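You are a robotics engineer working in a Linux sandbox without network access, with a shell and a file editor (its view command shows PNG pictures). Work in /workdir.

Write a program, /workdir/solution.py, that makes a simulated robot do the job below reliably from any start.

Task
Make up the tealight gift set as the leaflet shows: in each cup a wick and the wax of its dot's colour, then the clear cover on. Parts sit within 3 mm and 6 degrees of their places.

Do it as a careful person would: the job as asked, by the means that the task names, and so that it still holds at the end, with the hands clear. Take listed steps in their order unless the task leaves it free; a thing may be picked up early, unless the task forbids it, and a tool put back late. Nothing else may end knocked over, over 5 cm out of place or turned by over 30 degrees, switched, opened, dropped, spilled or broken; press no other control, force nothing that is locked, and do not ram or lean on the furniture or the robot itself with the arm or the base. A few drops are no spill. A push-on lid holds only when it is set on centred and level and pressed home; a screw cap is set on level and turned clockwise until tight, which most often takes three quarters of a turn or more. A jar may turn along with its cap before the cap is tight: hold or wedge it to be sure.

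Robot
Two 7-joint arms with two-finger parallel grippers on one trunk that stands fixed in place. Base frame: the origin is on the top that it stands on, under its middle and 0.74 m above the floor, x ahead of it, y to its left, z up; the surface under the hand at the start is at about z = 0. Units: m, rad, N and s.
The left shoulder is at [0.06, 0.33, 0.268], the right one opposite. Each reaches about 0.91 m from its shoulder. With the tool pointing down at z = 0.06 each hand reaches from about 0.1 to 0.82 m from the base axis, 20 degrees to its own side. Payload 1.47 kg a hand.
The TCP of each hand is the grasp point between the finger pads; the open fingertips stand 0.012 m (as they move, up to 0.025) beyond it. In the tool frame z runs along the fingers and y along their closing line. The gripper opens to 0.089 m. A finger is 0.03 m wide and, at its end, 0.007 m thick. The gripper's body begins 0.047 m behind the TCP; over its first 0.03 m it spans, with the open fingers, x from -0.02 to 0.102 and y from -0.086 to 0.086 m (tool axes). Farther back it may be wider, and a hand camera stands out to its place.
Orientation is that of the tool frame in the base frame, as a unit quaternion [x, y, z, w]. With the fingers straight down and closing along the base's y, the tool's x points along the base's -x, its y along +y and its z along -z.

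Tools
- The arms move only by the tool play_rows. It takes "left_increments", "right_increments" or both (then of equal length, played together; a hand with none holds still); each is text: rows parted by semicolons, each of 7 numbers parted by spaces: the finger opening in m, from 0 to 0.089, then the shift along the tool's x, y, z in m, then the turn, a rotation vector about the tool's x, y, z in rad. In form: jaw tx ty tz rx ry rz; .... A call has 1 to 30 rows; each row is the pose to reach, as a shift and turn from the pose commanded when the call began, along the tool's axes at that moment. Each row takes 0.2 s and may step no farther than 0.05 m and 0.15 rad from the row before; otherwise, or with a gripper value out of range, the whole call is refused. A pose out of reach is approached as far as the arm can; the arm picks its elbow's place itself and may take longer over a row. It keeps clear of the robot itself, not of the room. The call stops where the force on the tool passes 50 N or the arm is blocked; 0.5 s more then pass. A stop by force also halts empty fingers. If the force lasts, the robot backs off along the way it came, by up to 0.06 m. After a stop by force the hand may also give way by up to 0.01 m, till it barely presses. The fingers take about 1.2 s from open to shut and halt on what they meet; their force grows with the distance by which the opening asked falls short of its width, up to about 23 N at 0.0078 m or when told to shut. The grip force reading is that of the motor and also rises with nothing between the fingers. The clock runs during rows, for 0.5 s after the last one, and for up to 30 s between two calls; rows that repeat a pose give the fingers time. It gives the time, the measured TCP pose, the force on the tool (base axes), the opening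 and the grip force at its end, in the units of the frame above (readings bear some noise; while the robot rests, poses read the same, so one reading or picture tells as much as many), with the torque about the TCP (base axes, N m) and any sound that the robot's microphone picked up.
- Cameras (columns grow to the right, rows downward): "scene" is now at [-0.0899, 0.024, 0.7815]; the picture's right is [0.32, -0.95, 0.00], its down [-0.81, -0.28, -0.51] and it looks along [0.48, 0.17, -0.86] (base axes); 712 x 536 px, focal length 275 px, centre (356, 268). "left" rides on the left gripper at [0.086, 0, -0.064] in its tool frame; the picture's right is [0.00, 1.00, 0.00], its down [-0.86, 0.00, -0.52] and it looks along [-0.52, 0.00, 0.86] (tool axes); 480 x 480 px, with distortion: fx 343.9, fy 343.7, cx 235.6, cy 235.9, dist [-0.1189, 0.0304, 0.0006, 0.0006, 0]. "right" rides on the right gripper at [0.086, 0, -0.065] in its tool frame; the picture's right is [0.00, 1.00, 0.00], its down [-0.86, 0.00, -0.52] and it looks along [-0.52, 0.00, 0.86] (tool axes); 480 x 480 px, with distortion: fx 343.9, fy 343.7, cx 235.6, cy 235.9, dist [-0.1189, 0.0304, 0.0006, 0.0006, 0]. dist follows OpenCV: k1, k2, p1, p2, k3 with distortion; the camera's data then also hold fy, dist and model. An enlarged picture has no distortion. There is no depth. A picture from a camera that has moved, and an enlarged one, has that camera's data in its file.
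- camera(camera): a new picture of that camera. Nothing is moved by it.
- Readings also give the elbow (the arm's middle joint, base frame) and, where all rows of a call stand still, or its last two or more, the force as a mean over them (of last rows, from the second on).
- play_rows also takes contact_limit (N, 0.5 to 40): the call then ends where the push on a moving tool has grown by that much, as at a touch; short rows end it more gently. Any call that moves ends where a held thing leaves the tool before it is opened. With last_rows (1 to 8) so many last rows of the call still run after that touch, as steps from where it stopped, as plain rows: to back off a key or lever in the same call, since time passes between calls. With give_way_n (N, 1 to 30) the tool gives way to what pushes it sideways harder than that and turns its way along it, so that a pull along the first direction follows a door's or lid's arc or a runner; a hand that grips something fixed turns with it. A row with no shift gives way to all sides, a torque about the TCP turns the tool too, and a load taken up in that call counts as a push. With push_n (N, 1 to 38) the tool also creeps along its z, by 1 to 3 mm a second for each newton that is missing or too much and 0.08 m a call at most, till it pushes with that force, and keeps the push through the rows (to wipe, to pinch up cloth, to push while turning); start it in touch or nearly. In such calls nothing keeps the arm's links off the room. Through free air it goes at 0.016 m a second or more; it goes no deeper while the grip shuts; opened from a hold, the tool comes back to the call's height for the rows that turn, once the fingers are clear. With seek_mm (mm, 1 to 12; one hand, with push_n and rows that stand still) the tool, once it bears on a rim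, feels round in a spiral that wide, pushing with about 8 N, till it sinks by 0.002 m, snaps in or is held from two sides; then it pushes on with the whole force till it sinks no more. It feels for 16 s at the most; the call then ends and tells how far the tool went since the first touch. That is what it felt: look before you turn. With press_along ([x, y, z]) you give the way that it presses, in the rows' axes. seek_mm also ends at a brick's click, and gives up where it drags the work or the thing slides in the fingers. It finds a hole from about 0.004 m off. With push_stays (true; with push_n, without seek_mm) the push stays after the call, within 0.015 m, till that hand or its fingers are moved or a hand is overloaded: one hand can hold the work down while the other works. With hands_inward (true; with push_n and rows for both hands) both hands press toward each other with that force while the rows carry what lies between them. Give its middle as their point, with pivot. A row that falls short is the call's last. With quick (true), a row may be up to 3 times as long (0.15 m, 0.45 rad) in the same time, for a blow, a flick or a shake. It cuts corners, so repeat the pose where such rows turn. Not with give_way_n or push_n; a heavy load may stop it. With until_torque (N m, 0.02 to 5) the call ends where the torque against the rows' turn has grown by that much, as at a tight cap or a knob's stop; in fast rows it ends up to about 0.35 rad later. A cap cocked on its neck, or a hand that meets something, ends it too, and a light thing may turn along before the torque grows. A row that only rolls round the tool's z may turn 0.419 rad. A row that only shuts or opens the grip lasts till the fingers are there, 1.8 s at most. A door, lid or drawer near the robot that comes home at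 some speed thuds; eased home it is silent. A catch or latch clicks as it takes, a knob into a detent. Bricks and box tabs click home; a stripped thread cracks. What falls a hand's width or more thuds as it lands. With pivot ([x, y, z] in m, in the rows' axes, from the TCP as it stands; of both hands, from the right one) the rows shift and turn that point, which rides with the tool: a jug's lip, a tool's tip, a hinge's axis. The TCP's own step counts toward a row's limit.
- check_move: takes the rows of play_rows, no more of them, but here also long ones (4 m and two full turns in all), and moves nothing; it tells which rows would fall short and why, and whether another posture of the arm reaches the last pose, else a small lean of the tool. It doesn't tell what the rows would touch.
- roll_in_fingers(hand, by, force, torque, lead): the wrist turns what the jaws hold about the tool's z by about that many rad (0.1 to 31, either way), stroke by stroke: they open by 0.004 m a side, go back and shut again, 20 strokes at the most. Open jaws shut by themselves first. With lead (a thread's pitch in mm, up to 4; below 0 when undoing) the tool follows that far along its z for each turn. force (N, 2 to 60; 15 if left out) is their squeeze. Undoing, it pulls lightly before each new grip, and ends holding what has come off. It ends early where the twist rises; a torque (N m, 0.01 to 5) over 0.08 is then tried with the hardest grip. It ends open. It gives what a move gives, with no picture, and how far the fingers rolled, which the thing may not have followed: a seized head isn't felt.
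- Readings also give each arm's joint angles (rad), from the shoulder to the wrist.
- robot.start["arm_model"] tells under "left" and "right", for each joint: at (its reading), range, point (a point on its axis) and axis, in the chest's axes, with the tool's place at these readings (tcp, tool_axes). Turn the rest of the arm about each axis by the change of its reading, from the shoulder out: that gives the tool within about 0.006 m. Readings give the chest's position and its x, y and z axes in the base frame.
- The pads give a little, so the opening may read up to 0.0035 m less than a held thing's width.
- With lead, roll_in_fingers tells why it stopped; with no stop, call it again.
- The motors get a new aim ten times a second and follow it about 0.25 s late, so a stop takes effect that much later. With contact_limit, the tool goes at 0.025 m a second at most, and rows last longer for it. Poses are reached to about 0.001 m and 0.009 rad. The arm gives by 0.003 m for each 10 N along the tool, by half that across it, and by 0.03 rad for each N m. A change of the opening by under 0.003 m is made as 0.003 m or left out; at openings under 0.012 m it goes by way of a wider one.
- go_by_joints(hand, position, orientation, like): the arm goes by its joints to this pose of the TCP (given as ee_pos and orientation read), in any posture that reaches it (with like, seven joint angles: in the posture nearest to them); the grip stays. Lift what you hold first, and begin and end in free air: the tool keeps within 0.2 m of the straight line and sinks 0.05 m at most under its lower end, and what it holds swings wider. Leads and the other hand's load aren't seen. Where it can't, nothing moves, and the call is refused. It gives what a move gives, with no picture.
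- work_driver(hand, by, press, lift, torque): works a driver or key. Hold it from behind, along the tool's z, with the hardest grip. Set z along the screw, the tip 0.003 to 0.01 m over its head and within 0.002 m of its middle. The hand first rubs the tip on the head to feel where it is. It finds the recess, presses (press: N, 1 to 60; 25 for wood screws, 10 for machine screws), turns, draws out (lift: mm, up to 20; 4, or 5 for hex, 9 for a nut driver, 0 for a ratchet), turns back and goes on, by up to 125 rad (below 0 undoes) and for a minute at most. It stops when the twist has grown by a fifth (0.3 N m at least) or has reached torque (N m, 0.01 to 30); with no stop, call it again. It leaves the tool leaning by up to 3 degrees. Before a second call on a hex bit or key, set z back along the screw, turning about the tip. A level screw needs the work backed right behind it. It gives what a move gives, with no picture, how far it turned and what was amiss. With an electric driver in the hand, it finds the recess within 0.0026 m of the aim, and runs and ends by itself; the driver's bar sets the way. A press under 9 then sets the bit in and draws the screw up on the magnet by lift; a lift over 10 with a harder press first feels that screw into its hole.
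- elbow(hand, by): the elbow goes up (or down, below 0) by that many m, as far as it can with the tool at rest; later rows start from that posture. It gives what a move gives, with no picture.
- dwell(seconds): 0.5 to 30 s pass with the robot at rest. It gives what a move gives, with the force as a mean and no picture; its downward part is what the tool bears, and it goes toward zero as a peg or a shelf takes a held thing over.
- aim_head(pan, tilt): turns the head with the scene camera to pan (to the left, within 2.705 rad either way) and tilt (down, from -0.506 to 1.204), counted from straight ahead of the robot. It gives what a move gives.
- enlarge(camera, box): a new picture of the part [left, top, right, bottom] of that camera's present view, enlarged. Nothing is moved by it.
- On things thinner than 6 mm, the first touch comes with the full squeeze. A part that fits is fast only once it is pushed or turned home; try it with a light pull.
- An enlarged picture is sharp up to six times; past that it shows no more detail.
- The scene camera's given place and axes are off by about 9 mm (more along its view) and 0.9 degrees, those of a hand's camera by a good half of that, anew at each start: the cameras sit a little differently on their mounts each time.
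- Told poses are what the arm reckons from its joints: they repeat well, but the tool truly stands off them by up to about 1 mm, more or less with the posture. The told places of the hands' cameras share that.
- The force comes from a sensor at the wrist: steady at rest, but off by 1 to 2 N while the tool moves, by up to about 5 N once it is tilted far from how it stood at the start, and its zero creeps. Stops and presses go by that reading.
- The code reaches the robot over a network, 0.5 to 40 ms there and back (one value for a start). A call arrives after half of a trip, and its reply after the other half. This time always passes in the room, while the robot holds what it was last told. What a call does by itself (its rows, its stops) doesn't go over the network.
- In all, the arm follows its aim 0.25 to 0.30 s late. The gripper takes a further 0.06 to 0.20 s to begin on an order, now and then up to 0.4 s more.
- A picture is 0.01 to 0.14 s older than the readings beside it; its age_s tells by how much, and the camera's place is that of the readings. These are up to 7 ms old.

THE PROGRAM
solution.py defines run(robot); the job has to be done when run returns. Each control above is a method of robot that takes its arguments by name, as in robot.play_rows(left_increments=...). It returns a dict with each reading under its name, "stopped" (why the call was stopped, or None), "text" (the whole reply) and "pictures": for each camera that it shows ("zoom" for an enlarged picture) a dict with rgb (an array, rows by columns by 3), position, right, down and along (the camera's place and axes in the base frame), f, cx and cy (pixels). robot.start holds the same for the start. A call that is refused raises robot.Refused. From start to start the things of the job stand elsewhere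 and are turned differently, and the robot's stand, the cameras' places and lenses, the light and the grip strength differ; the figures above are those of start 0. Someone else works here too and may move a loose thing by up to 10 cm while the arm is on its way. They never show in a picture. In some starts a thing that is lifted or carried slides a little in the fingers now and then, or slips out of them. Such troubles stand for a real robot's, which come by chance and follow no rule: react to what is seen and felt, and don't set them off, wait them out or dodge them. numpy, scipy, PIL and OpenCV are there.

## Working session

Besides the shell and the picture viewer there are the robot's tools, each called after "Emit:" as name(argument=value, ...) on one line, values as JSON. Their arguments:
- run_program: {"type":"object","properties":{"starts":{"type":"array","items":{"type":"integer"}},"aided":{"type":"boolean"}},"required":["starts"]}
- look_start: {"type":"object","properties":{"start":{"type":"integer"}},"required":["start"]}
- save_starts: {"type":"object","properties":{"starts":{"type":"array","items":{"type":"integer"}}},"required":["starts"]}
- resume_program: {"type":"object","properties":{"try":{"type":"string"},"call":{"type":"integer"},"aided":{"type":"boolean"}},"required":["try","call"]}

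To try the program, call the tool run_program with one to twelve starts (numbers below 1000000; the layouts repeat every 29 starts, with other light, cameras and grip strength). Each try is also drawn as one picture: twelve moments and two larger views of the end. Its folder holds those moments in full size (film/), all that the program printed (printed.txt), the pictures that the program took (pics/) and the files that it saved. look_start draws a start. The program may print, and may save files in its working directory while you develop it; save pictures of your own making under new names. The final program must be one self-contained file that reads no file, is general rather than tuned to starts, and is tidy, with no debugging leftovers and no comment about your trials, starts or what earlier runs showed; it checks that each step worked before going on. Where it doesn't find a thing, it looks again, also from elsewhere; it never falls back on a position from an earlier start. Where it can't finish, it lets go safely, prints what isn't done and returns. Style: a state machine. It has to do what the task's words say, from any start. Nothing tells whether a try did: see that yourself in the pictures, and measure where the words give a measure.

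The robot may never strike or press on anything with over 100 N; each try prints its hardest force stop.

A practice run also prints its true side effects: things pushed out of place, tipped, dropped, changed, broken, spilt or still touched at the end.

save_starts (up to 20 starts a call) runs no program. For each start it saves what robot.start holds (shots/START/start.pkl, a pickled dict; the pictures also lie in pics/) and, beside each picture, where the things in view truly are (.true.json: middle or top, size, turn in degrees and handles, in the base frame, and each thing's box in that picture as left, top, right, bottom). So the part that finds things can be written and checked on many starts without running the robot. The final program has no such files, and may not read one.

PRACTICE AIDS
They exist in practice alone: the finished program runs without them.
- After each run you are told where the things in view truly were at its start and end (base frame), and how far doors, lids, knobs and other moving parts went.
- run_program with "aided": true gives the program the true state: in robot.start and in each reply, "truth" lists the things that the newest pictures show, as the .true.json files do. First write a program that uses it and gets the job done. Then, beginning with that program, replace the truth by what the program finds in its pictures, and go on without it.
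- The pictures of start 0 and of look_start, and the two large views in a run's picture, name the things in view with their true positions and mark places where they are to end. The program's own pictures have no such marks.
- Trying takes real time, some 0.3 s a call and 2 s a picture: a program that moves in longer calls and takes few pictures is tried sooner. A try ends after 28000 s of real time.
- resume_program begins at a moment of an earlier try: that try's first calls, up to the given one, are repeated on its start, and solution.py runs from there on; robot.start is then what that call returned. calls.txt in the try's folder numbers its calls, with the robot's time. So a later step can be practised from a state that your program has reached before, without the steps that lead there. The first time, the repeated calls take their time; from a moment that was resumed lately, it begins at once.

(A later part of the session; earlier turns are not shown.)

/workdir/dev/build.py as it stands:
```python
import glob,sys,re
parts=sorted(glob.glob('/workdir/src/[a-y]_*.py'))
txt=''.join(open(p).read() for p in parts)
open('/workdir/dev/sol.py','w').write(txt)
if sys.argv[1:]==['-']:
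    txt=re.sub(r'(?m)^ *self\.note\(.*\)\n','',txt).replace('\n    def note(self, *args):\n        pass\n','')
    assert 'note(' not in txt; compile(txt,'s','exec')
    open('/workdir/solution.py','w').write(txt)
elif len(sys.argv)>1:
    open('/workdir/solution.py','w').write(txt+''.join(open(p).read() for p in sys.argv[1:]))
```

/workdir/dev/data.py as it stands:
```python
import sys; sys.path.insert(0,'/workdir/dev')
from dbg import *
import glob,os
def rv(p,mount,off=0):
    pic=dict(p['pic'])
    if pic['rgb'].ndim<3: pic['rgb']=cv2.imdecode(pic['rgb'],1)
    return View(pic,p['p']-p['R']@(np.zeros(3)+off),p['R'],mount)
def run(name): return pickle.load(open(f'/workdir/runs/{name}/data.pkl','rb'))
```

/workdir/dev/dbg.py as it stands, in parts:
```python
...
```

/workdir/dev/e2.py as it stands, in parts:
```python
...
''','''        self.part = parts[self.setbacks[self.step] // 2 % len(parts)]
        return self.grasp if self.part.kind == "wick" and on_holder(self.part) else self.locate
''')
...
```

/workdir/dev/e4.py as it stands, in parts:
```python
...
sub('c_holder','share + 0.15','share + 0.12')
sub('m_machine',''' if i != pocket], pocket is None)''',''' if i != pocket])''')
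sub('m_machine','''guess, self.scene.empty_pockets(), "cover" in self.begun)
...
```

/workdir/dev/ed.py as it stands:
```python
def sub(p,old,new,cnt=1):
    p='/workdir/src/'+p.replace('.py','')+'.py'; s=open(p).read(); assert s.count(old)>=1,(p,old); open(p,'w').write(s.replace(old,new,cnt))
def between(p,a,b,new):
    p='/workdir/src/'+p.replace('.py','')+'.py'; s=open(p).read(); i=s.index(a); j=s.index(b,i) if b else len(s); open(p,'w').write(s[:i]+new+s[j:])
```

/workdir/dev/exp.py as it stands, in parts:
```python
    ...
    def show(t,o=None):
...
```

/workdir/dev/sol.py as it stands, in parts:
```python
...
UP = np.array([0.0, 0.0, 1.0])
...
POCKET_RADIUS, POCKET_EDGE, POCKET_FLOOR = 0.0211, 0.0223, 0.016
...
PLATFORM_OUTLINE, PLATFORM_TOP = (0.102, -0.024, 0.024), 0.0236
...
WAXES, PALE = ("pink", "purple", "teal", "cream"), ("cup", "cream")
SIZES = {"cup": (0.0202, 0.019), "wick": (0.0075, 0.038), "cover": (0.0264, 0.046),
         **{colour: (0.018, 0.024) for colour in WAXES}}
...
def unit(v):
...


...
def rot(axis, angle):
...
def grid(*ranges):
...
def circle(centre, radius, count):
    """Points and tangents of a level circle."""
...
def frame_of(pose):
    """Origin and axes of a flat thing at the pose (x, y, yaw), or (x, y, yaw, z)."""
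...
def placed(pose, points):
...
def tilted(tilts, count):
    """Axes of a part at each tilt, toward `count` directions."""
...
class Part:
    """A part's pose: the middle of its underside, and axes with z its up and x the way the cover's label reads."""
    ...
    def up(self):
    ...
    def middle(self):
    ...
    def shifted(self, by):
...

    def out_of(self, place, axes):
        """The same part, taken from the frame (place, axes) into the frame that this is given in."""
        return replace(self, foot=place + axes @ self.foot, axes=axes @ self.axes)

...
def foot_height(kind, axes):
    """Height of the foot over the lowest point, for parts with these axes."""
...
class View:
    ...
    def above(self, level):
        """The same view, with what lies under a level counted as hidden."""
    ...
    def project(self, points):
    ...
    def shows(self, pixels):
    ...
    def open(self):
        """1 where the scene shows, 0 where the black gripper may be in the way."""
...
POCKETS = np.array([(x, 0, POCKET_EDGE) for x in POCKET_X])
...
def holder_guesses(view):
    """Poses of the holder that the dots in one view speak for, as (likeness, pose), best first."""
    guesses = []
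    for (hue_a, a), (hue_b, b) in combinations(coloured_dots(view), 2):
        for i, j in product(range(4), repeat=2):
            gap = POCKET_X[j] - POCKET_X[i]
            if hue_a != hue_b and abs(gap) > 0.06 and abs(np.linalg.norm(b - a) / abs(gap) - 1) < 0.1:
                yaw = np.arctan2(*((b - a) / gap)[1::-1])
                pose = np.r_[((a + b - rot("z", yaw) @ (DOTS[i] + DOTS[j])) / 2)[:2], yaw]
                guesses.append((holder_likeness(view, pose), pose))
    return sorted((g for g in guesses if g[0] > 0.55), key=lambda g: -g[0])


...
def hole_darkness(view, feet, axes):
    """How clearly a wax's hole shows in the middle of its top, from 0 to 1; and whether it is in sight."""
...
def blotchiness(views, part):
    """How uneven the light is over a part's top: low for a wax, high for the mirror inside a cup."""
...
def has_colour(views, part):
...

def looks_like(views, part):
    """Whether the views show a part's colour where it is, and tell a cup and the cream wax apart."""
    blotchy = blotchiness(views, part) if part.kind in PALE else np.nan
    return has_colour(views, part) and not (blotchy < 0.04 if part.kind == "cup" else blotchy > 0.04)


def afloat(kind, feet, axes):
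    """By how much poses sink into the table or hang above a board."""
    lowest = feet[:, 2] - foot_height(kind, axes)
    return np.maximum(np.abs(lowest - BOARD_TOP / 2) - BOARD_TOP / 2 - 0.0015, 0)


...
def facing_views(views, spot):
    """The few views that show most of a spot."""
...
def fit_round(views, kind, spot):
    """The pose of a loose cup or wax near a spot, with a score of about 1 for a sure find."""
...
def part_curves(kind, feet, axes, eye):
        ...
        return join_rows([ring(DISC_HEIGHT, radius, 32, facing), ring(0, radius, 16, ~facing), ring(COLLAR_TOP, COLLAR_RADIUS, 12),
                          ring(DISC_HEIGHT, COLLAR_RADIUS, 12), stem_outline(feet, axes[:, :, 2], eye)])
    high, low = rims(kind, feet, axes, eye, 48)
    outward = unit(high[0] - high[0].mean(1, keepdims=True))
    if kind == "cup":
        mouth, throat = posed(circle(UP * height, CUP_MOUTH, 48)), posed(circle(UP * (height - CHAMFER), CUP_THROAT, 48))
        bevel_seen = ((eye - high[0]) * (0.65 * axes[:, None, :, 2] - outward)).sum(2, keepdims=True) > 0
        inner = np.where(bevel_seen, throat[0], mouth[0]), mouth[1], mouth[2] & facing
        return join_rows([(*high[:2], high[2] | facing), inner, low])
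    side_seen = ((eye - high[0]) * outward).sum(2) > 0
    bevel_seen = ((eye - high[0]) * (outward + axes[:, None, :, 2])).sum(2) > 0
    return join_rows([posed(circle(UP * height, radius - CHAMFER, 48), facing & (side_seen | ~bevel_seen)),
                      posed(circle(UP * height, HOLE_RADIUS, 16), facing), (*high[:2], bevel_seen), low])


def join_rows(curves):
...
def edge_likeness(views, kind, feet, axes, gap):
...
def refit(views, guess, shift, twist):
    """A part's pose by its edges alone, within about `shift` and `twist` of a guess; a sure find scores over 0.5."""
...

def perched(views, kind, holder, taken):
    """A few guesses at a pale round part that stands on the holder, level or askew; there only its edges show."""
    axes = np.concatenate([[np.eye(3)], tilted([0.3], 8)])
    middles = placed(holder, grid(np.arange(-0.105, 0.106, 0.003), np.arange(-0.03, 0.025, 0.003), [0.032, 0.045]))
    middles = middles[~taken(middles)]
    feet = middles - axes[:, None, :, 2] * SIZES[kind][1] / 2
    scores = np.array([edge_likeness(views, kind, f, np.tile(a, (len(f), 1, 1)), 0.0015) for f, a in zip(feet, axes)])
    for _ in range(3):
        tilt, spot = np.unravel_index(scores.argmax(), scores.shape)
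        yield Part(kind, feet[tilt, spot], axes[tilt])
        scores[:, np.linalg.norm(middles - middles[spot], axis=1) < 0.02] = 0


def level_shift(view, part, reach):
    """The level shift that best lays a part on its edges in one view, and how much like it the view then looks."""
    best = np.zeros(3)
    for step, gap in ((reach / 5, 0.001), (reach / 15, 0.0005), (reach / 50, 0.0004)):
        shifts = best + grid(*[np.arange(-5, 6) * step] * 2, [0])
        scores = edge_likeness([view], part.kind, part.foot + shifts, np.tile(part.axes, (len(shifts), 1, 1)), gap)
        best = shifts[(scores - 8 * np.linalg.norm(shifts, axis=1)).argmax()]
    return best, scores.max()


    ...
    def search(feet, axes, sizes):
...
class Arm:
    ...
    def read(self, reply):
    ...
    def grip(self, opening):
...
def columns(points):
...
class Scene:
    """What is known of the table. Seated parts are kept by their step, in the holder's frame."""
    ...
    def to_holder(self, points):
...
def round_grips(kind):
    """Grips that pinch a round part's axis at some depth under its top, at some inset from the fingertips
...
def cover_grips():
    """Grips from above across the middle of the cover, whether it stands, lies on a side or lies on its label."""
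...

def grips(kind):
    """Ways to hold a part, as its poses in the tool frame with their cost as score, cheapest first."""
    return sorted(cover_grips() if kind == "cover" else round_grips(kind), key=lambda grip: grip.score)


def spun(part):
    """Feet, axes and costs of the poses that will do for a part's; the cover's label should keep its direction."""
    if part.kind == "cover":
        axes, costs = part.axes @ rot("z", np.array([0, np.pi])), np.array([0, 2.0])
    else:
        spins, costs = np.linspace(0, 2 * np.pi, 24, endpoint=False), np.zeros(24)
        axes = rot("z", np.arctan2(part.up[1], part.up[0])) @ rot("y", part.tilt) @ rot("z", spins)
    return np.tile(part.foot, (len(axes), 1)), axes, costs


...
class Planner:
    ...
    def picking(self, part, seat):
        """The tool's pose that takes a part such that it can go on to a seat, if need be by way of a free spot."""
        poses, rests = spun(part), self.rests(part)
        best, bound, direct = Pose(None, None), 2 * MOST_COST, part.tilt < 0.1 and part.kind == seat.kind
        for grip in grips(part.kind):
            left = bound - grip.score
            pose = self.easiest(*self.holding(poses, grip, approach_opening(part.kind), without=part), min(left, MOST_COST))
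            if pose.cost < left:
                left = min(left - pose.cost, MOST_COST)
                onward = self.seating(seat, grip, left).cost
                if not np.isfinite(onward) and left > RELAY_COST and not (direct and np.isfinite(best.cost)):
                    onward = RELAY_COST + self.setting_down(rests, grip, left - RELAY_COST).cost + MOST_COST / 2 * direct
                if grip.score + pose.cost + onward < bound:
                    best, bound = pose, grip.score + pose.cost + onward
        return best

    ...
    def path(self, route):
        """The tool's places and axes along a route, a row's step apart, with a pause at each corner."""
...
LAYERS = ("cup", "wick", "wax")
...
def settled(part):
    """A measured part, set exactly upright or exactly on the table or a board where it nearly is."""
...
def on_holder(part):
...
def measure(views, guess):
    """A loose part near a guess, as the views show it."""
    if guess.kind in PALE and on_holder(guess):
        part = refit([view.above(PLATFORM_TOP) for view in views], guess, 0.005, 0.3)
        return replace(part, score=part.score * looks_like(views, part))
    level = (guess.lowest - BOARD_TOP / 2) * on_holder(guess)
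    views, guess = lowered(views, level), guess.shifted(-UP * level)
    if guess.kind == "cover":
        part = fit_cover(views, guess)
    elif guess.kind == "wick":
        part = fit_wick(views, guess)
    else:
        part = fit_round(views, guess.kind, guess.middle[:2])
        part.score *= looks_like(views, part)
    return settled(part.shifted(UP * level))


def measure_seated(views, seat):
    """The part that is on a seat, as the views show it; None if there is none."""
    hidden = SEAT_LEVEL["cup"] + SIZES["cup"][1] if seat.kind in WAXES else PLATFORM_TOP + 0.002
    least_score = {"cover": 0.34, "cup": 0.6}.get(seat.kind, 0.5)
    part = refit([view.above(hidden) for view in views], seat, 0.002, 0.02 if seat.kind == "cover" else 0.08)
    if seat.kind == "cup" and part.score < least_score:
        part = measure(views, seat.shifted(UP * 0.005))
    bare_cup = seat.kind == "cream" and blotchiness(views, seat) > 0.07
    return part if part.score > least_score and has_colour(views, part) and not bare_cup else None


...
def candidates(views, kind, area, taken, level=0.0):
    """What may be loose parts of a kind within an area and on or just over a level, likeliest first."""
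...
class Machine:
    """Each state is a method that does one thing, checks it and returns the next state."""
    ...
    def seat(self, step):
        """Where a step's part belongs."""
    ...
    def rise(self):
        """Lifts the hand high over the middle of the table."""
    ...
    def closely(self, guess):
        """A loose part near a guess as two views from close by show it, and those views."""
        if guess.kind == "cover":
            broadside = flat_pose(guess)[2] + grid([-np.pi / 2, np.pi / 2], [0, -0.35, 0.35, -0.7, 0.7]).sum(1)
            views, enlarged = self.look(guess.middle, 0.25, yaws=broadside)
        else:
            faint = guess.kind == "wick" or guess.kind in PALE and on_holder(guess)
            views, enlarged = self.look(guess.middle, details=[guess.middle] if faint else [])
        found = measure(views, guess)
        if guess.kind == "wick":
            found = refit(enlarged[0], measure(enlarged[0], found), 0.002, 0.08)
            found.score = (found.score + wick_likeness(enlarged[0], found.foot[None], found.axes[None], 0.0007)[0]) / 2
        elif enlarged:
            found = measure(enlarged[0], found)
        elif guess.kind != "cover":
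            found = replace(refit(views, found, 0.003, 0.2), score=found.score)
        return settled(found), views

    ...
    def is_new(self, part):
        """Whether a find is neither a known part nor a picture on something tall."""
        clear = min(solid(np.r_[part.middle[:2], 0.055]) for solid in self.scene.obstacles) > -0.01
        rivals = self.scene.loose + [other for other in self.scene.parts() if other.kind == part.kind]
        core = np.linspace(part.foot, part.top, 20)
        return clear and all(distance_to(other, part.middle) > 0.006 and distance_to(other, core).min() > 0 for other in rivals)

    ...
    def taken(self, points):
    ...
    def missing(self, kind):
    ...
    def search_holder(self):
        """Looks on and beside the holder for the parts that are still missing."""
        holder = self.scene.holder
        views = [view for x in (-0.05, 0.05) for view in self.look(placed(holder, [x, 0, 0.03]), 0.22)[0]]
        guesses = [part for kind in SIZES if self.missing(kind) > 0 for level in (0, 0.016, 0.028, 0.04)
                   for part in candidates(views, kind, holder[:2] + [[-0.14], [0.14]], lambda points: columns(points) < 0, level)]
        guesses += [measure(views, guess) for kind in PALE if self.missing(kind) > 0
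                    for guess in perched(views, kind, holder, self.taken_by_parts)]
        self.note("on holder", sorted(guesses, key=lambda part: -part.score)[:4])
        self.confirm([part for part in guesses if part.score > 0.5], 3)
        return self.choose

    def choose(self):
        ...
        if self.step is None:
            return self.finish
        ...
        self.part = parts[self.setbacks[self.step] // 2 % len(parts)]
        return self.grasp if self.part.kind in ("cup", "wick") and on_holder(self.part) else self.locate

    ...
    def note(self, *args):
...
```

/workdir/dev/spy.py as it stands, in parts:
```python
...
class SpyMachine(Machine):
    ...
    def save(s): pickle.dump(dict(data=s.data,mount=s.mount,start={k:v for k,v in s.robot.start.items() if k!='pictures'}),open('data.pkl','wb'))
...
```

```bash
cd /workdir/dev; cat > t36.py <<'EOF'
from data import *
import sys
out=[]
for name,pt in (('033_start322',[0.306,-0.033,0.01]),('033_start329',[0.137,0.263,0.017]),('033_start330',[0.256,0.19,0.033]),('033_start327',[0.399,0.21,0.036])):
    D=run(name); pt=np.array(pt); got=[]
    for d in D['data'][::-1]:
        for p in d['pics']:
            T=[t for t in p['truth'] if 'cup' in t['name'] and np.linalg.norm(pt-t['centre'])<0.004]
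            if T and not p['box'] and len(got)<4:
                v=rv(p,D['mount']); px=v.project(pt[None])[0]; rgb=cv2.imdecode(p['pic']['rgb'],1)
                if 50<px[0]<430 and 50<px[1]<430:
                    got.append(cv2.resize(rgb[int(px[1])-50:int(px[1])+50,int(px[0])-50:int(px[0])+50],(250,250),interpolation=cv2.INTER_CUBIC)[:,:,::-1]); tl=T[0]['tilt']
    print(name,tl,len(got)); out.append(np.hstack(got+[np.zeros((250,250,3),np.uint8)]*(4-len(got))))
cv2.imwrite('m.png',np.vstack(out))
EOF
python3 t36.py
```

```text
033_start322 180 4
033_start329 29 4
033_start330 180 4
033_start327 90 4
```

View /workdir/dev/m.png

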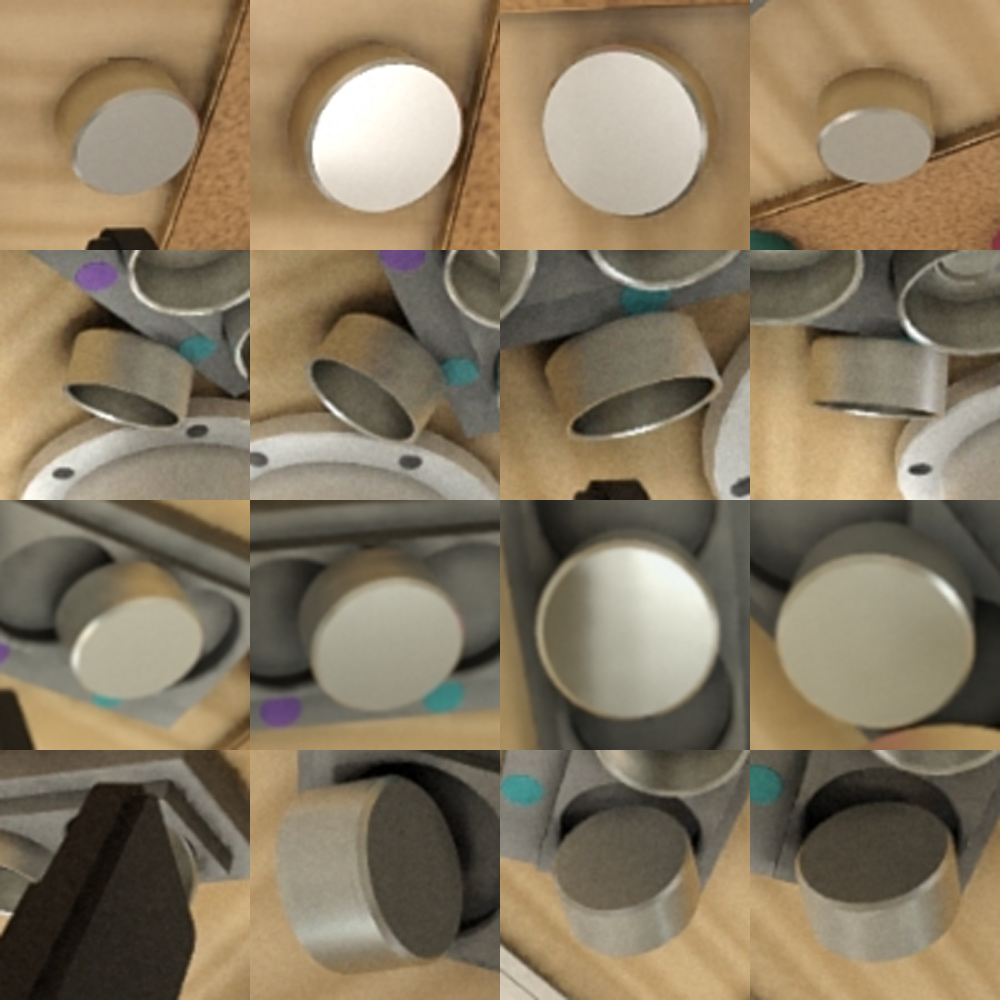

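```bash
cd /workdir/dev; python3 build.py; sed -n 1,135p ../src/b_view.py | grep -n "def light\|def tones\|def warmth\|def tint" -A7 | head -60; cat > t37.py <<'EOF'
from data import *
import multiprocessing as mp
cv2.setNumThreads(1)
def stats(V,p):
    feet,axes=p.foot[None],p.axes[None]
    dark,seen=np.sum([hole_darkness(v,feet,axes) for v in V],0)
    return blotchiness(V,p),(dark/np.maximum(seen,1))[0]
def load(name):
    try: D=run(name)
    except Exception: return []
    out=[]; L=D['data']
    for i,d in enumerate(L[:-1]):
        if d['state']=='locate' and L[i+1]['state']=='grasp' and d['part'][0] in PALE:
            V=[rv(p,D['mount']) for p in d['pics']]; p=Part(*L[i+1]['part'])
            out.append((p.kind,name,d['call'],*stats(V,p)))
        if d['state']=='verify' and d['step'][0]=='cup' and d['step'] in L[i+1]['seated']:
            p=Part(*L[i+1]['seated'][d['step']]).out_of(*frame_of(L[i+1]['holder']))
            out.append(('seated',name,d['call'],*stats([rv(q,D['mount']) for q in d['pics'] if not q['box']],p)))
            out.append(('seatedE',name,d['call'],*stats([rv(q,D['mount']) for q in d['pics'] if q['box']],p)))
    return out
names=sorted(os.path.basename(n) for n in glob.glob('/workdir/runs/0[123]*') if os.path.basename(n)[:3] in('025','026','028','033'))
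with mp.Pool(2) as p: S=[o for r in p.map(load,names) for o in r]
np.set_printoptions(suppress=True,precision=3,linewidth=200)
for k in('cup','cream','seated','seatedE'):
    A=np.array([s[3:] for s in S if s[0]==k]); print(k,len(A),np.nanpercentile(A,[0,1,5,50,95,99,100],axis=0).T)
for name,pt in (('033_start322',[0.306,-0.033,0.0095]),('033_start330',[0.256,0.19,0.033])):
    D=run(name); pt=np.array(pt)
    for d in D['data']:
        V=[rv(p,D['mount']) for p in d['pics'] if not p['box'] and any('cup' in t['name'] and np.linalg.norm(pt-t['centre'])<0.004 for t in p['truth'])]
        if len(V)>1 and d['state'] in('survey','search_holder'):
            V=facing_views(V,pt[:2]); p=refit(V,Part('cup',pt-UP*0.0095),0.002,0.05); print(name,d['state'],len(V),round(p.score,2),np.array(stats(V,p)))
EOF
time python3 t37.py
```

```text
64:    def tones(self):
65-        """Per pixel log R/G and log G/B, which shadows leave alone, and log brightness."""
66-        r, g, b = cv2.split(np.log(cv2.GaussianBlur(self.rgb.astype(np.float32), (0, 0), 0.7) + 4))
67-        return cv2.merge([r - g, g - b, (r + g + b) / 3])
68-
69-    @cached_property
70:    def warmth(self):
71-        return self.tones[..., 0] + self.tones[..., 1]
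72-
73-    @cached_property
74:    def tint(self):
75-        """About 0 for wood, cork, grey and cream; high for pink and purple, low for teal."""
76-        return self.tones[..., 0] - 0.6 * self.tones[..., 1]
77-
78-    @cached_property
79:    def light(self):
80-        return self.tones[..., 2].copy()
81-
82-    @cached_property
83-    def paleness(self):
84-        return self.tones @ PALENESS
85-
86-    @cached_property
cup 196 [[0.047 0.06  0.064 0.125 0.17  0.187 0.225]
 [0.    0.    0.    0.    0.    0.091 0.121]]
cream 41 [[0.004 0.004 0.005 0.009 0.014 0.018 0.018]
 [1.    1.    1.    1.    1.    1.    1.   ]]
seated 170 [[0.048 0.052 0.062 0.12  0.15  0.158 0.161]
 [0.    0.    0.    0.    0.    0.    0.032]]
seatedE 170 [[0.036 0.039 0.046 0.111 0.153 0.163 0.163]
 [0.    0.    0.    0.    0.049 0.09  0.1  ]]
033_start322 survey 4 0.57 [0.004 0.   ]
033_start322 search_holder 4 0.56 [0.005 0.   ]
033_start322 survey 4 0.52 [0.004 0.   ]
033_start322 search_holder 4 0.53 [0.005 0.   ]
033_start322 survey 4 0.54 [0.008 0.   ]
033_start322 search_holder 4 0.54 [0.005 0.   ]
033_start330 survey 4 0.54 [0.003 0.   ]
033_start330 search_holder 4 0.52 [0.005 0.   ]
033_start330 survey 3 0.43 [0.002 0.   ]
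real	1m13.511s
user	1m14.493s
sys	0m19.906s
```

```bash
cd /workdir/dev; python3 - <<'EOF'
from ed import *
between('e_edges','def perched(','def level_shift(','''def perched(views, kind, holder, taken):
    """A few guesses at a pale round part that rests on the holder or against it, where only its edges show."""
    spots = grid(np.arange(-0.132, 0.133, 0.003), np.arange(-0.063, 0.055, 0.003))
    over = (np.abs(spots[:, 0]) < 0.106) & (np.abs(spots[:, 1]) < 0.031)
    upright, leaning, lying = np.eye(3)[None], tilted([0.3], 8), tilted([np.pi / 2], 12)
    rests = [(~over, 0, np.vstack([upright, tilted([0.5], 8)])), (over, POCKET_FLOOR, np.vstack([leaning, lying])),
             (over, PLATFORM_TOP, np.vstack([upright, leaning])), (over, POCKET_FLOOR + SIZES["cup"][1], upright)]
    guesses = []
    for where, level, attitudes in rests:
        for axes in attitudes:
            reach = axes[:, 2] * SIZES[kind][1] / 2
            middles = placed(holder, np.c_[spots[where], np.full(where.sum(), level + foot_height(kind, axes) + reach[2])])
            feet = middles[~taken(middles)] - reach
            scores = edge_likeness(views, kind, feet, np.tile(axes, (len(feet), 1, 1)), 0.0015)
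            guesses.append(Part(kind, feet[scores.argmax()], axes, scores.max()))
    return sorted(guesses, key=lambda part: -part.score)[:6]


''')
sub('e_edges','''        return join_rows([(*high[:2], high[2] | facing), inner, low])''','''        under = (((eye - feet) * axes[:, :, 2]).sum(1) < 0)[:, None]
        return join_rows([(*high[:2], high[2] | facing), inner, (*low[:2], low[2] | under)])''')
between('d_parts','def looks_like(','def afloat(','''def identified(views, part):
    """A find after a look at its top: it scores 0 unless that is its kind's, and a cup's smooth base turns it over."""
    blotchy = blotchiness(views, part) if part.kind in PALE else np.nan
    if part.kind == "cup" and blotchy < 0.03:
        dark, seen = np.sum([hole_darkness(view, part.foot[None], part.axes[None]) for view in views], 0)[:, 0]
        return replace(part.flipped(), score=part.score * (blotchy < 0.02 and dark < 0.3 * seen))
    return replace(part, score=part.score * (has_colour(views, part) and not (part.kind == "cream" and blotchy > 0.04)))


''')
sub('a_head','''    def out_of(self, place, axes):''','''    def flipped(self):
        return replace(self, foot=self.top, axes=self.axes @ rot("x", np.pi))

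    def out_of(self, place, axes):''')
sub('m_machine','''    if guess.kind in PALE and on_holder(guess):
        part = refit([view.above(PLATFORM_TOP) for view in views], guess, 0.005, 0.3)
        return replace(part, score=part.score * looks_like(views, part))
''','')
sub('m_machine','''        part = fit_round(views, guess.kind, guess.middle[:2])
        part.score *= looks_like(views, part)
    return settled(part.shifted(UP * level))
''','''        part = identified(views, fit_round(views, guess.kind, guess.middle[:2]))
    return settled(part.shifted(UP * level))


def measure_pale(views, guess):
    """A cup or the cream wax near a guess, by its edges alone: their tone doesn't stand out from the holder's."""
    hidden = PLATFORM_TOP if on_holder(guess) else -0.01
    return identified(views, refit([view.above(hidden) for view in views], guess, 0.005, 0.3))
''')
sub('m_machine','''        part = measure(views, seat.shifted(UP * 0.005))''','''        part = measure_pale(views, seat.shifted(UP * 0.005))''')
sub('m_machine','''            faint = guess.kind == "wick" or guess.kind in PALE and on_holder(guess)
''','''            faint = guess.kind == "wick" or guess.kind in PALE and self.scene.to_holder(guess.middle) < 0.035
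''')
sub('m_machine','''        elif enlarged:
            found = measure(enlarged[0], found)
''','''        elif enlarged and (on_holder(guess) or found.score < 0.62):
            found = measure_pale(enlarged[0], guess)
''')
sub('m_machine','''self.part.kind in ("cup", "wick") and on_holder(self.part)''','''self.part.kind == "wick" and on_holder(self.part)''')
between('m_machine','''        guesses = [part for kind in SIZES if self.missing(kind) > 0 for level''','''        self.note("on holder"''','''        guesses = []
        for kind in (kind for kind in SIZES if self.missing(kind) > 0):
            for level in (0,) if kind in PALE else (0, 0.016, 0.028, 0.04):
                guesses += candidates(views, kind, holder[:2] + [[-0.14], [0.14]], lambda points: columns(points) < 0, level)
            if kind in PALE:
                guesses += [measure_pale(views, guess) for guess in perched(views, kind, holder, self.taken_by_parts)]
''')
sub('m_machine','''        clear = min(solid(np.r_[part.middle[:2], 0.055]) for solid in self.scene.obstacles) > -0.01
''','''        clear = min(solid(np.r_[part.middle[:2], 0.055]) for solid in self.scene.obstacles) > -0.01 and columns(part.middle) > 0
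''')
between('l_plan','def grips(kind):','def spun(','''def grips(part):
    """Ways to hold a part, as its poses in the tool frame with their cost as score, cheapest first."""
    ways = cover_grips() if part.kind == "cover" else round_grips(part.kind)
    return sorted(map(Part.flipped, ways) if part.kind == "cup" and part.tilt > 2.2 else ways, key=lambda grip: grip.score)


''')
sub('l_plan','for grip in grips(part.kind):','for grip in grips(part):')
EOF
grep -n "looks_like\|grips(" ../src/*.py; python3 build.py; cat > t38.py <<'EOF'
from data import *
import multiprocessing as mp, time
cv2.setNumThreads(1)
def job(a):
    name,i=a; D=run(name); d=D['data'][i]; o=f"{name} {d['call']}\n"
    V=[rv(p,D['mount']) for p in d['pics'][:4]]; T=[t for p in d['pics'][:4] for t in p['truth'] if 'cup' in t['name'] and 'board' not in t['name']]
    m=Machine.__new__(Machine); m.scene=Scene(holder=d['holder'],seated={k:Part(*p) for k,p in d['seated'].items()},loose=[Part(*p) for p in d['loose']])
    t=time.process_time()
    G=sorted((measure_pale(V,g) for g in perched(V,'cup',d['holder'],m.taken_by_parts)),key=lambda p:-p.score)
    for f in G[:3]:
        x=min(T,key=lambda t:np.linalg.norm(f.middle-t['centre'])); o+=f"   {f.middle.round(3)} t{np.degrees(f.tilt):.0f} s{f.score:.2f} err {1000*np.linalg.norm(f.middle-x['centre']):.0f} t{x['tilt']}"
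    return o+f"  cpu {time.process_time()-t:.0f}"
J=[(n,i) for n in ('033_start322','033_start323','033_start327','033_start329','033_start330','033_start331') for i,d in enumerate(run(n)['data']) if d['state']=='search_holder' and len(d['pics'])>=4]
with mp.Pool(2) as p:
    for o in p.imap(job,J): print(o)
EOF
time python3 t38.py
```

```text
../src/l_plan.py:129:def round_grips(kind):
../src/l_plan.py:148:def cover_grips():
../src/l_plan.py:157:def grips(part):
../src/l_plan.py:159:    ways = cover_grips() if part.kind == "cover" else round_grips(part.kind)
../src/l_plan.py:274:        for grip in grips(part):
033_start322 203
   [0.279 0.028 0.038] t105 s0.39 err 61 t0   [0.243 0.049 0.04 ] t76 s0.37 err 27 t0   [0.272 0.033 0.03 ] t112 s0.36 err 52 t0  cpu 37
033_start322 349
   [0.3   0.045 0.032] t103 s0.62 err 37 t0   [0.301 0.045 0.031] t103 s0.62 err 37 t0   [0.3   0.043 0.033] t76 s0.58 err 38 t0  cpu 33
033_start322 442
   [0.3   0.044 0.029] t111 s0.49 err 36 t0   [0.292 0.042 0.028] t111 s0.49 err 31 t0   [0.31  0.057 0.035] t113 s0.46 err 25 t0  cpu 33
033_start323 198
   [0.261 0.318 0.02 ] t43 s0.62 err 2 t43   [0.258 0.323 0.008] t22 s0.42 err 15 t43   [0.261 0.316 0.015] t28 s0.40 err 5 t43  cpu 43
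033_start327 172
   [0.305 0.114 0.034] t3 s0.60 err 0 t0   [0.305 0.114 0.034] t3 s0.60 err 0 t0   [0.305 0.114 0.034] t3 s0.59 err 0 t0  cpu 41
033_start327 412
   [0.399 0.21  0.036] t90 s0.66 err 0 t90   [0.4   0.211 0.036] t90 s0.59 err 1 t90   [0.402 0.211 0.031] t16 s0.41 err 6 t90  cpu 32
033_start329 159
   [0.128 0.228 0.033] t2 s0.64 err 1 t0   [0.128 0.228 0.033] t2 s0.64 err 1 t0   [0.128 0.228 0.034] t2 s0.64 err 1 t0  cpu 42
033_start329 433
   [0.136 0.263 0.017] t30 s0.67 err 1 t29   [0.136 0.263 0.017] t30 s0.67 err 1 t29   [0.139 0.261 0.017] t38 s0.44 err 3 t29  cpu 34
033_start330 399
   [0.254 0.189 0.034] t173 s0.50 err 2 t180   [0.254 0.189 0.034] t173 s0.50 err 2 t180   [0.255 0.189 0.034] t172 s0.50 err 2 t180  cpu 36
033_start331 149
   [0.291 0.215 0.034] t3 s0.59 err 1 t0   [0.291 0.215 0.034] t3 s0.59 err 1 t0   [0.291 0.215 0.034] t3 s0.59 err 1 t0  cpu 45
real	3m36.281s
user	6m6.520s
sys	0m13.426s
```

```bash
cd /workdir/dev; python3 - <<'EOF'
from ed import *
sub('m_machine','''    return identified(views, refit([view.above(hidden) for view in views], guess, 0.005, 0.3))
''','''    part = refit([view.above(hidden) for view in views], guess, 0.005, 0.3)
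    return identified(views, replace(part, score=0.9 * part.score))
''')
sub('m_machine','''if part.score > 0.5], 3)''','''if part.score > 0.42], 3)''')
EOF
cat > mkres2.py <<'EOF'
# python3 mkres2.py RUN:CALL ...: resumes with the recorded knowledge; stops when the layer is done
import sys,subprocess,base64,re
from data import *
S={}
for a in sys.argv[1:]:
    name,call=a.split(':'); call=int(call); D=run(name); L=D['data']
    d=[e for e in L if e['call']<=call][-1]
    begun={e['step'][0] for e in L if e['call']<=call and e['state']=='carry'}
    clock=float(re.search(rf'call {call} clock (\d+)',open(f'/workdir/runs/{name}/log.txt').read())[1])
    S[clock]=dict(mount=D['mount'],holder=d['holder'],colours=d['colours'],seated=d['seated'],begun=begun,step=d['step'],start={k:D['start'][k] for k in('arm_model','chest axes','chest position')})
    print(a,clock,d['state'],d['step'],begun,len(d['seated']))
open('/workdir/dev/res.py','w').write(f'''
import base64
CAP=900
STS=pickle.loads(base64.b64decode({base64.b64encode(pickle.dumps(S))!r}))
def run(robot):
    ST=STS[min(STS,key=lambda c:abs(c-robot.start['clock']))]
    for k,v in ST['start'].items(): robot.start[k]=v
    m=SpyMachine(robot); m.mount[:]=ST['mount']; m.scene.holder=ST['holder']; m.colours=ST['colours']; m.begun=ST['begun']; m.step=ST['step']
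    m.scene.seated={{k:Part(*p) for k,p in ST['seated'].items()}}
    m.steps=[*product(LAYERS,np.argsort(columns(placed(m.scene.holder,POCKETS))).tolist()),("cover",None)]
    m.make_room=lambda: m.rise() or m.survey
    ch=m.choose
    def choose():
        r=ch()
        if m.step is None or m.step[0]!=ST['step'][0] or len(m.scene.seated)>len(ST['seated']) and ST['step'] in m.scene.seated and not any(p.tilt>0.6 and p.kind!='wick' or on_holder(p) for p in m.scene.loose) and m.missing(m.kind(ST['step']))==0: raise KeyboardInterrupt
        odd=[p for p in m.scene.loose if p.kind==m.kind(m.step) and p.tilt>0.6]
        if odd and not m.held and not on_holder(m.part): m.part=odd[0]
        return r
    m.choose=choose
    try: m.run()
    except KeyboardInterrupt: print('CAP')
    finally: m.save()
    print('calls',m.robot.n,'real',round(time.time()-m.t0))
''')
subprocess.run(['python3','/workdir/dev/build.py','/workdir/dev/spy.py','/workdir/dev/res.py'])
EOF
for s in 322 327 328 329 330; do echo $s $(grep "^\[survey" ../runs/033_start$s/log.txt | grep -o "call [0-9]* clock [0-9]*" | tr '\n' ';'); done
```

```text
322 call 5 clock 8;call 141 clock 239;call 282 clock 487;call 369 clock 670;
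327 call 5 clock 7;call 96 clock 176;call 331 clock 578;call 426 clock 774;
328 call 5 clock 8;call 97 clock 172;call 264 clock 431;call 559 clock 944;
329 call 5 clock 8;call 89 clock 165;call 211 clock 404;call 373 clock 651;call 453 clock 810;
330 call 5 clock 8;call 108 clock 198;call 247 clock 415;call 339 clock 580;call 443 clock 793;
```

```bash
cd /workdir/dev; python3 mkres2.py 033_start322:141 033_start327:331 033_start329:211 033_start330:339; grep -A40 "DROP ('wax'" ../runs/033_start328/log.txt | grep -v "^\[carry\|holder \[\|  shift" | sed 's/ clock.*//; s/up\[[^]]*\] //g' | cut -c1-240
```

```text
033_start322:141 239.0 survey ('cup', 2) {'cup'} 1
033_start327:331 578.0 survey ('cup', 3) {'cup'} 3
033_start329:211 404.0 survey ('cup', 3) {'cup'} 0
033_start330:339 580.0 survey ('cup', 2) {'cup'} 2
   DROP ('wax', 3) teal [ 0.005 -0.004 -0.001] seat [0.298 0.034 0.031]
   LANDED [('l cup', [0.298, 0.034, 0.028], 7), (' wick', [0.296, 0.034, 0.04], 4), ('blank', [0.305, 0.025, 0.051], 76)]
[survey] ('wax', 3) call 559
[inspect] ('wax', 3) call 587
   examined ('wax', 0) 0.698 <pink [306.  186.   30.4] t1 s0.82 err[ 0.  -0.  -0.6] t0> [-0.0857 -0.5844 -0.442 ] 
   examined ('wick', 0) 0.698 <wick [306.1 186.6  37.8] t0 s0.00 err[ 0.1  0.6 -0.2] t0> [0. 0. 0.] 
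   examined ('cup', 0) 0.698 <cup [306.1 186.6  25.3] t0 s0.00 err[ 0.1  0.6 -0.7] t0> [0. 0. 0.] 
   examined ('wax', 1) 0.654 None None 
   examined ('wick', 1) 0.654 <wick [303.2 135.2  38.5] t1 s0.73 err[0.2 0.2 0.5] t0> [-0.4148 -0.1957  0.3485] 
   examined ('cup', 1) 0.654 <cup [303.9 136.4  26.8] t0 s0.78 err[0.9 0.4 0.8] t0> [0.3007 0.9568 1.1243] 
   examined ('wax', 2) 0.566 None None 
   examined ('wick', 2) 0.566 <wick [301.2  83.7  38.3] t1 s0.70 err[ 0.2 -0.3  0.3] t0> [ 0.5381 -0.91    0.2096] 
   examined ('cup', 2) 0.566 <cup [300.8  84.7  26.7] t0 s0.78 err[0.8 0.7 0.7] t0> [0.1661 0.0596 1.0932] 
   examined ('wax', 3) 0.652 None None 
   examined ('wick', 3) 0.652 None None 
   examined ('cup', 3) 0.652 None None 
[take_stock] ('wax', 3) call 619
   close look <cup [115.2 331.3  30.2] t97 s0.51> <cup [114.4 315.9  18.8] t104 s0.43> 
   close look <wick [ 424.4 -265.9    4.8] t98 s0.50> <wick [ 424.5 -270.7   10.8] t80 s0.33> 
   close look <wick [ 401.3 -265.5    5.6] t96 s0.46> <wick [ 425.9 -293.1    5.3] t97 s0.27> 
   close look <wick [ 400.8 -259.3   18.3] t84 s0.45> <wick [ 399.8 -231.1   28. ] t0 s0.26> 
   close look <wick [ 346.  -340.6    4.5] t100 s0.55> <wick [ 369.7 -320.    17.7] t86 s0.43> 
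   close look <wick [ 419.7 -292.7   13.8] t101 s0.45> <wick [ 442.8 -275.    16.2] t59 s0.32> 
   close look <wick [ 444.2 -266.1   12. ] t75 s0.62> <wick [ 444.2 -274.3   14.7] t66 s0.36> 
[search_holder] ('wax', 3) call 675
   close look <teal [303.3  25.5  47.1] t80 s0.94 err[-1.7  0.5 -3.9] t76> <teal [301.6  29.4  41.8] t106 s0.31 err[-3.4  4.4 -9.2] t76> 
   close look <wick [318.2 149.9  34.9] t99 s0.62> <wick [314.1 158.9  56.3] t0 s0.49> 
   close look <cup [442.   -1.   29.8] t39 s0.60> <cup [423.9   8.   30.1] t96 s0.15> 
      loose 3 missing ['cup', 'wick', 'teal'] ['<purple [431.2 -41.6  18. ] t23 s1.00 err[ 0.2  0.4 -0. ] t22>']
```

Emit:
resume_program(try="033_start322", call=141, aided=true)

```text
start 322: the program ran to its end; ended at 711 s after 269 calls; force stops 0; side effects: none; picture: runs/034_start322/film.png
truly, at the start (base frame, m): tealight holder middle [0.29, 0.075, 0.012], turned -159.0 degrees; deep metal cup middle [0.397, 0.35, 0.019], turned 147.0 degrees; waxed wick middle [0.283, 0.431, 0.028], turned -25.0 degrees; pressed wax blank middle [0.328, -0.13, 0.021], turned 81.0 degrees; deep metal cup middle [0.235, 0.247, 0.019], turned -148.0 degrees; pressed wax blank middle [0.241, -0.202, 0.021], turned 55.0 degrees; deep metal cup middle [0.221, 0.376, 0.019], turned 56.0 degrees; waxed wick middle [0.233, 0.453, 0.028], turned -25.0 degrees; pressed wax blank middle [0.318, -0.221, 0.021], turned 90.0 degrees; deep metal cup middle [0.428, 0.23, 0.017], turned 161.0 degrees; pressed wax blank middle [0.226, -0.08, 0.021], turned 119.0 degrees; clear cover middle [0.399, -0.18, 0.032], turned -90.0 degrees; folded teal t-shirt middle [0.379, -0.479, 0.029], turned -89.0 degrees; folded teal t-shirt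 middle [0.396, -0.474, 0.009], turned -91.0 degrees; gift set leaflet middle [0.592, 0.108, 0.133], turned -97.0 degrees; wax board middle [0.323, -0.181, 0.005], turned -90.0 degrees
truly, at the end (base frame, m): tealight holder middle [0.29, 0.075, 0.012], turned -159.0 degrees; deep metal cup middle [0.221, 0.043, 0.026], turned 147.0 degrees; waxed wick middle [0.283, 0.431, 0.028], turned -25.0 degrees; pressed wax blank middle [0.328, -0.13, 0.021], turned 81.0 degrees; deep metal cup middle [0.268, 0.06, 0.026], turned -88.0 degrees; waxed wick middle [0.444, 0.413, 0.019], turned -151.0 degrees; pressed wax blank middle [0.241, -0.202, 0.021], turned 55.0 degrees; deep metal cup middle [0.381, -0.03, 0.02], turned 149.0 degrees; waxed wick middle [0.233, 0.453, 0.028], turned -25.0 degrees; pressed wax blank middle [0.318, -0.221, 0.021], turned 90.0 degrees; deep metal cup middle [0.428, 0.229, 0.017], turned 161.0 degrees; pressed wax blank middle [0.226, -0.08, 0.021], turned 119.0 degrees; clear cover middle [0.399, -0.18, 0.032], turned -90.0 degrees; wax board middle [0.323, -0.181, 0.005], turned -90.0 degrees; gift set leaflet middle [0.592, 0.108, 0.133], turned -97.0 degrees; cup board middle [0.325, 0.345, 0.005], turned -90.0 degrees
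the cup at the purple dot: the part is not where it was
CAP
calls 269 real 525
```

```bash
cd /workdir; grep -v "^\[carry\|^\[insert\|holder \[\|examined\|inserted\|^\[inspect\|^\[recover" runs/034_start322/log.txt | sed 's/ clock.*real/ real/' | cut -c1-300 | head -40
```

```text
[survey] ('cup', 2) call 2 real 2 cpu 1
[take_stock] ('cup', 2) call 67 real 66 cpu 13
   close look <wick [282.4 431.2  28. ] up[0. 0. 1.] t0 s0.69 err[-0.6  0.2  0. ] t0> <wick [282.6 431.1  28. ] up[0. 0. 1.] t0 s0.77 err[-0.4  0.1  0. ] t0> 
   close look <wick [434.9 464.3  19. ] up[0. 0. 1.] t0 s0.50 err[-0.1  0.3  0. ] t0> <wick [434.1 464.2  19. ] up[0. 0. 1.] t0 s0.76 err[-0.9  0.2  0. ] t0> 
   close look <wick [443.4 413.7  19. ] up[0. 0. 1.] t0 s0.72 err[-0.6  0.7  0. ] t0> <wick [443.4 413.   19. ] up[0. 0. 1.] t0 s0.79 err[-0.6 -0.   0. ] t0> 
[search_holder] ('cup', 2) call 93 real 168 cpu 75
   close look <cover [400.5 105.4  48. ] up[ 0.1 -0.  -1. ] t174 s0.50> <cover [412.4 113.   78.5] up[ 0.21 -0.91  0.37] t69 s0.10> 
   close look <cover [290.4  67.6  33. ] up[-0.33  0.89 -0.31] t108 s0.45> <cover [290.   83.7  25.8] up[ 0.02  0.01 -1.  ] t179 s0.50> 
   close look <cover [246.   16.2 103. ] up[-0.41  0.14 -0.9 ] t154 s0.45> <cover [255.1  21.5 102.9] up[ 0.4  -0.3   0.87] t30 s0.12> 
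      loose 11 missing ['cover'] ['<cup [305.4 -31.9   9.7] up[-0.    0.01 -1.  ] t179 s1.05 err[-0.6  1.1 -0.3] t180>', '<cup [427.1 229.8  17.4] up[-0.01 -0.44  0.9 ] t26 s0.93 err[-0.9 -0.2  0.4] t26>']
[locate] ('cup', 2) call 125 real 263 cpu 126
   located <cup [305.2 -32.3  10. ] up[-0.01  0.02 -1.  ] t179 s1.05 err[-0.8  0.7 -0. ] t180> 
[grasp] ('cup', 2) call 131 real 270 cpu 127
   pick [ 0.3175 -0.0228  0.029 ] [-0.6104 -0.4853 -0.626 ] 1.455 <cup [-5.1 -0.  24. ] up[-0.78 -0.    0.62] t52 s1.05> 
   shift [0.0007 0.0004 0.    ] 0.587 
[set_down] ('cup', 2) call 142 real 287 cpu 130
   set down [ 0.3919 -0.0137  0.0362] [-0.3115 -0.5396 -0.7821] 4.632 <cup [382.5 -30.   20.2] up[-0.5  -0.87  0.  ] t90 s1.05> 
   touched [0.0006 0.0002 0.0002] 
[locate] ('cup', 2) call 150 real 312 cpu 130
   located <cup [379.2 -32.9  17.2] up[-0.25 -0.34  0.9 ] t25 s0.56 err[-1.8 -2.9 -2.8] t90> 
  !! SETBACK the part is not where it was w 0.0887
[survey] ('cup', 2) call 160 real 327 cpu 132
[take_stock] ('cup', 2) call 222 real 405 cpu 143
   close look <cup [383.  -30.   20.3] up[-0.49 -0.43  0.76] t41 s0.48 err[2.  0.  0.3] t90> <cup [379.4 -31.   22.4] up[-0.03 -0.2   0.98] t12 s0.64 err[-1.6 -1.   2.4] t90> 
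      loose 12 missing [] ['<cup [427.6 229.4  16.8] up[-0.02 -0.4   0.92] t24 s0.97 err[-0.4 -0.6 -0.2] t26>', '<cup [379.4 -31.   22.4] up[-0.03 -0.2   0.98] t12 s0.64 err[-1.6 -1.   2.4] t90>']
[locate] ('cup', 2) call 230 real 469 cpu 179
   located <cup [234.6 247.   18.5] up[0. 0. 1.] t0 s1.04 err[-0.4 -0.  -0.5] t0> 
[grasp] ('cup', 2) call 236 real 478 cpu 181
   pick [0.2388 0.2428 0.0441] [-0.209   0.209  -0.9553] 0.173 <cup [ 1.9  0.  26.2] up[-0.3   0.   -0.96] t163 s1.04> 
   shift [-0.0001  0.0003  0.    ] 0.701 
   held <cup [ 1.7  0.  26.1] up[-0.29  0.   -0.96] t163 s1.04> <cup [ 1.5  0.1 25.5] up[-0.28 -0.01 -0.96] t163 s0.98> world <cup [268.  61.  89.] up[-0. -0.  1.] t0 s1.04 err[ 0. -0. -0.] t0><cup [268.   60.9  89.7] up[0.   0.01 1.  ] t1 s0.98 err[ 0.  -0.1  0.7] t0>
[verify] ('cup', 2) call 258 real 514 cpu 185
```

```bash
cd /workdir/dev; cat > t39.py <<'EOF'
from data import *
out=[]
for name,pt in (('034_start322',[0.381,-0.03,0.0202]),('033_start327',[0.399,0.21,0.036]),('033_start329',[0.137,0.263,0.017]),('033_start323',[0.258,0.3175,0.02])):
    D=run(name); pt=np.array(pt)
    V=[rv(p,D['mount']) for d in D['data'] for p in d['pics'] if not p['box'] and not p['held'] and any('cup' in t['name'] and np.linalg.norm(pt-t['centre'])<0.004 for t in p['truth'])]
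    V=[v for v in V if v.shows(v.project(circle(pt,0.03,8)[0])).all()]
    ax=tilted([np.pi/2],36) if '322' in name or '327' in name else tilted([0.5,0.75],24)
    mids=pt+grid(*[np.arange(-1,2)*0.001]*3); A=ax.repeat(len(mids),0); F=np.tile(mids,(len(ax),1))-A[:,:,2]*0.0095
    s=edge_likeness(V,'cup',F,A,0.001); p=refit(V,Part('cup',F[s.argmax()],A[s.argmax()]),0.002,0.1)
    q=refit(V,p.flipped(),0.001,0.05)
    print(name,len(V),p.up.round(2),round(p.score,2),round(q.score,2))
    for lab,x in(('mouth',p),('base',p.flipped())):
        print('  ',lab,[(round(float(unit(v.place-x.top)@x.up),2),round(float(blotchiness([v],x)),3)) for v in V if unit(v.place-x.top)@x.up>0.4])
    if '034' in name:
        for v in V[:12]:
            px=v.project(pt[None])[0].astype(int); out.append(cv2.resize(cv2.getRectSubPix(v.rgb,(100,100),(float(px[0]),float(px[1]))),(200,200),interpolation=cv2.INTER_CUBIC)[:,:,::-1])
cv2.imwrite('m.png',np.hstack(out[:6]))
EOF
python3 t39.py
```

```text
034_start322 8 [-0.52 -0.85 -0.01] 0.62 0.51
   mouth [(0.46, 0.038)]
   base [(0.49, 0.015), (0.49, 0.013)]
033_start327 12 [ 0.39  0.92 -0.01] 0.62 0.54
   mouth [(0.48, 0.037), (0.46, 0.051)]
   base [(0.41, nan), (0.49, 0.017), (0.74, 0.022)]
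033_start329 20 [0.11 0.48 0.87] 0.69 0.7
   mouth [(0.82, 0.069), (0.7, 0.034), (0.57, 0.055), (0.87, 0.081), (0.56, 0.054)]
   base []
033_start323 12 [0.   0.67 0.75] 0.61 0.57
   mouth [(0.66, 0.058), (0.69, 0.052), (0.99, 0.162), (0.66, 0.061), (0.58, 0.054)]
   base []
```

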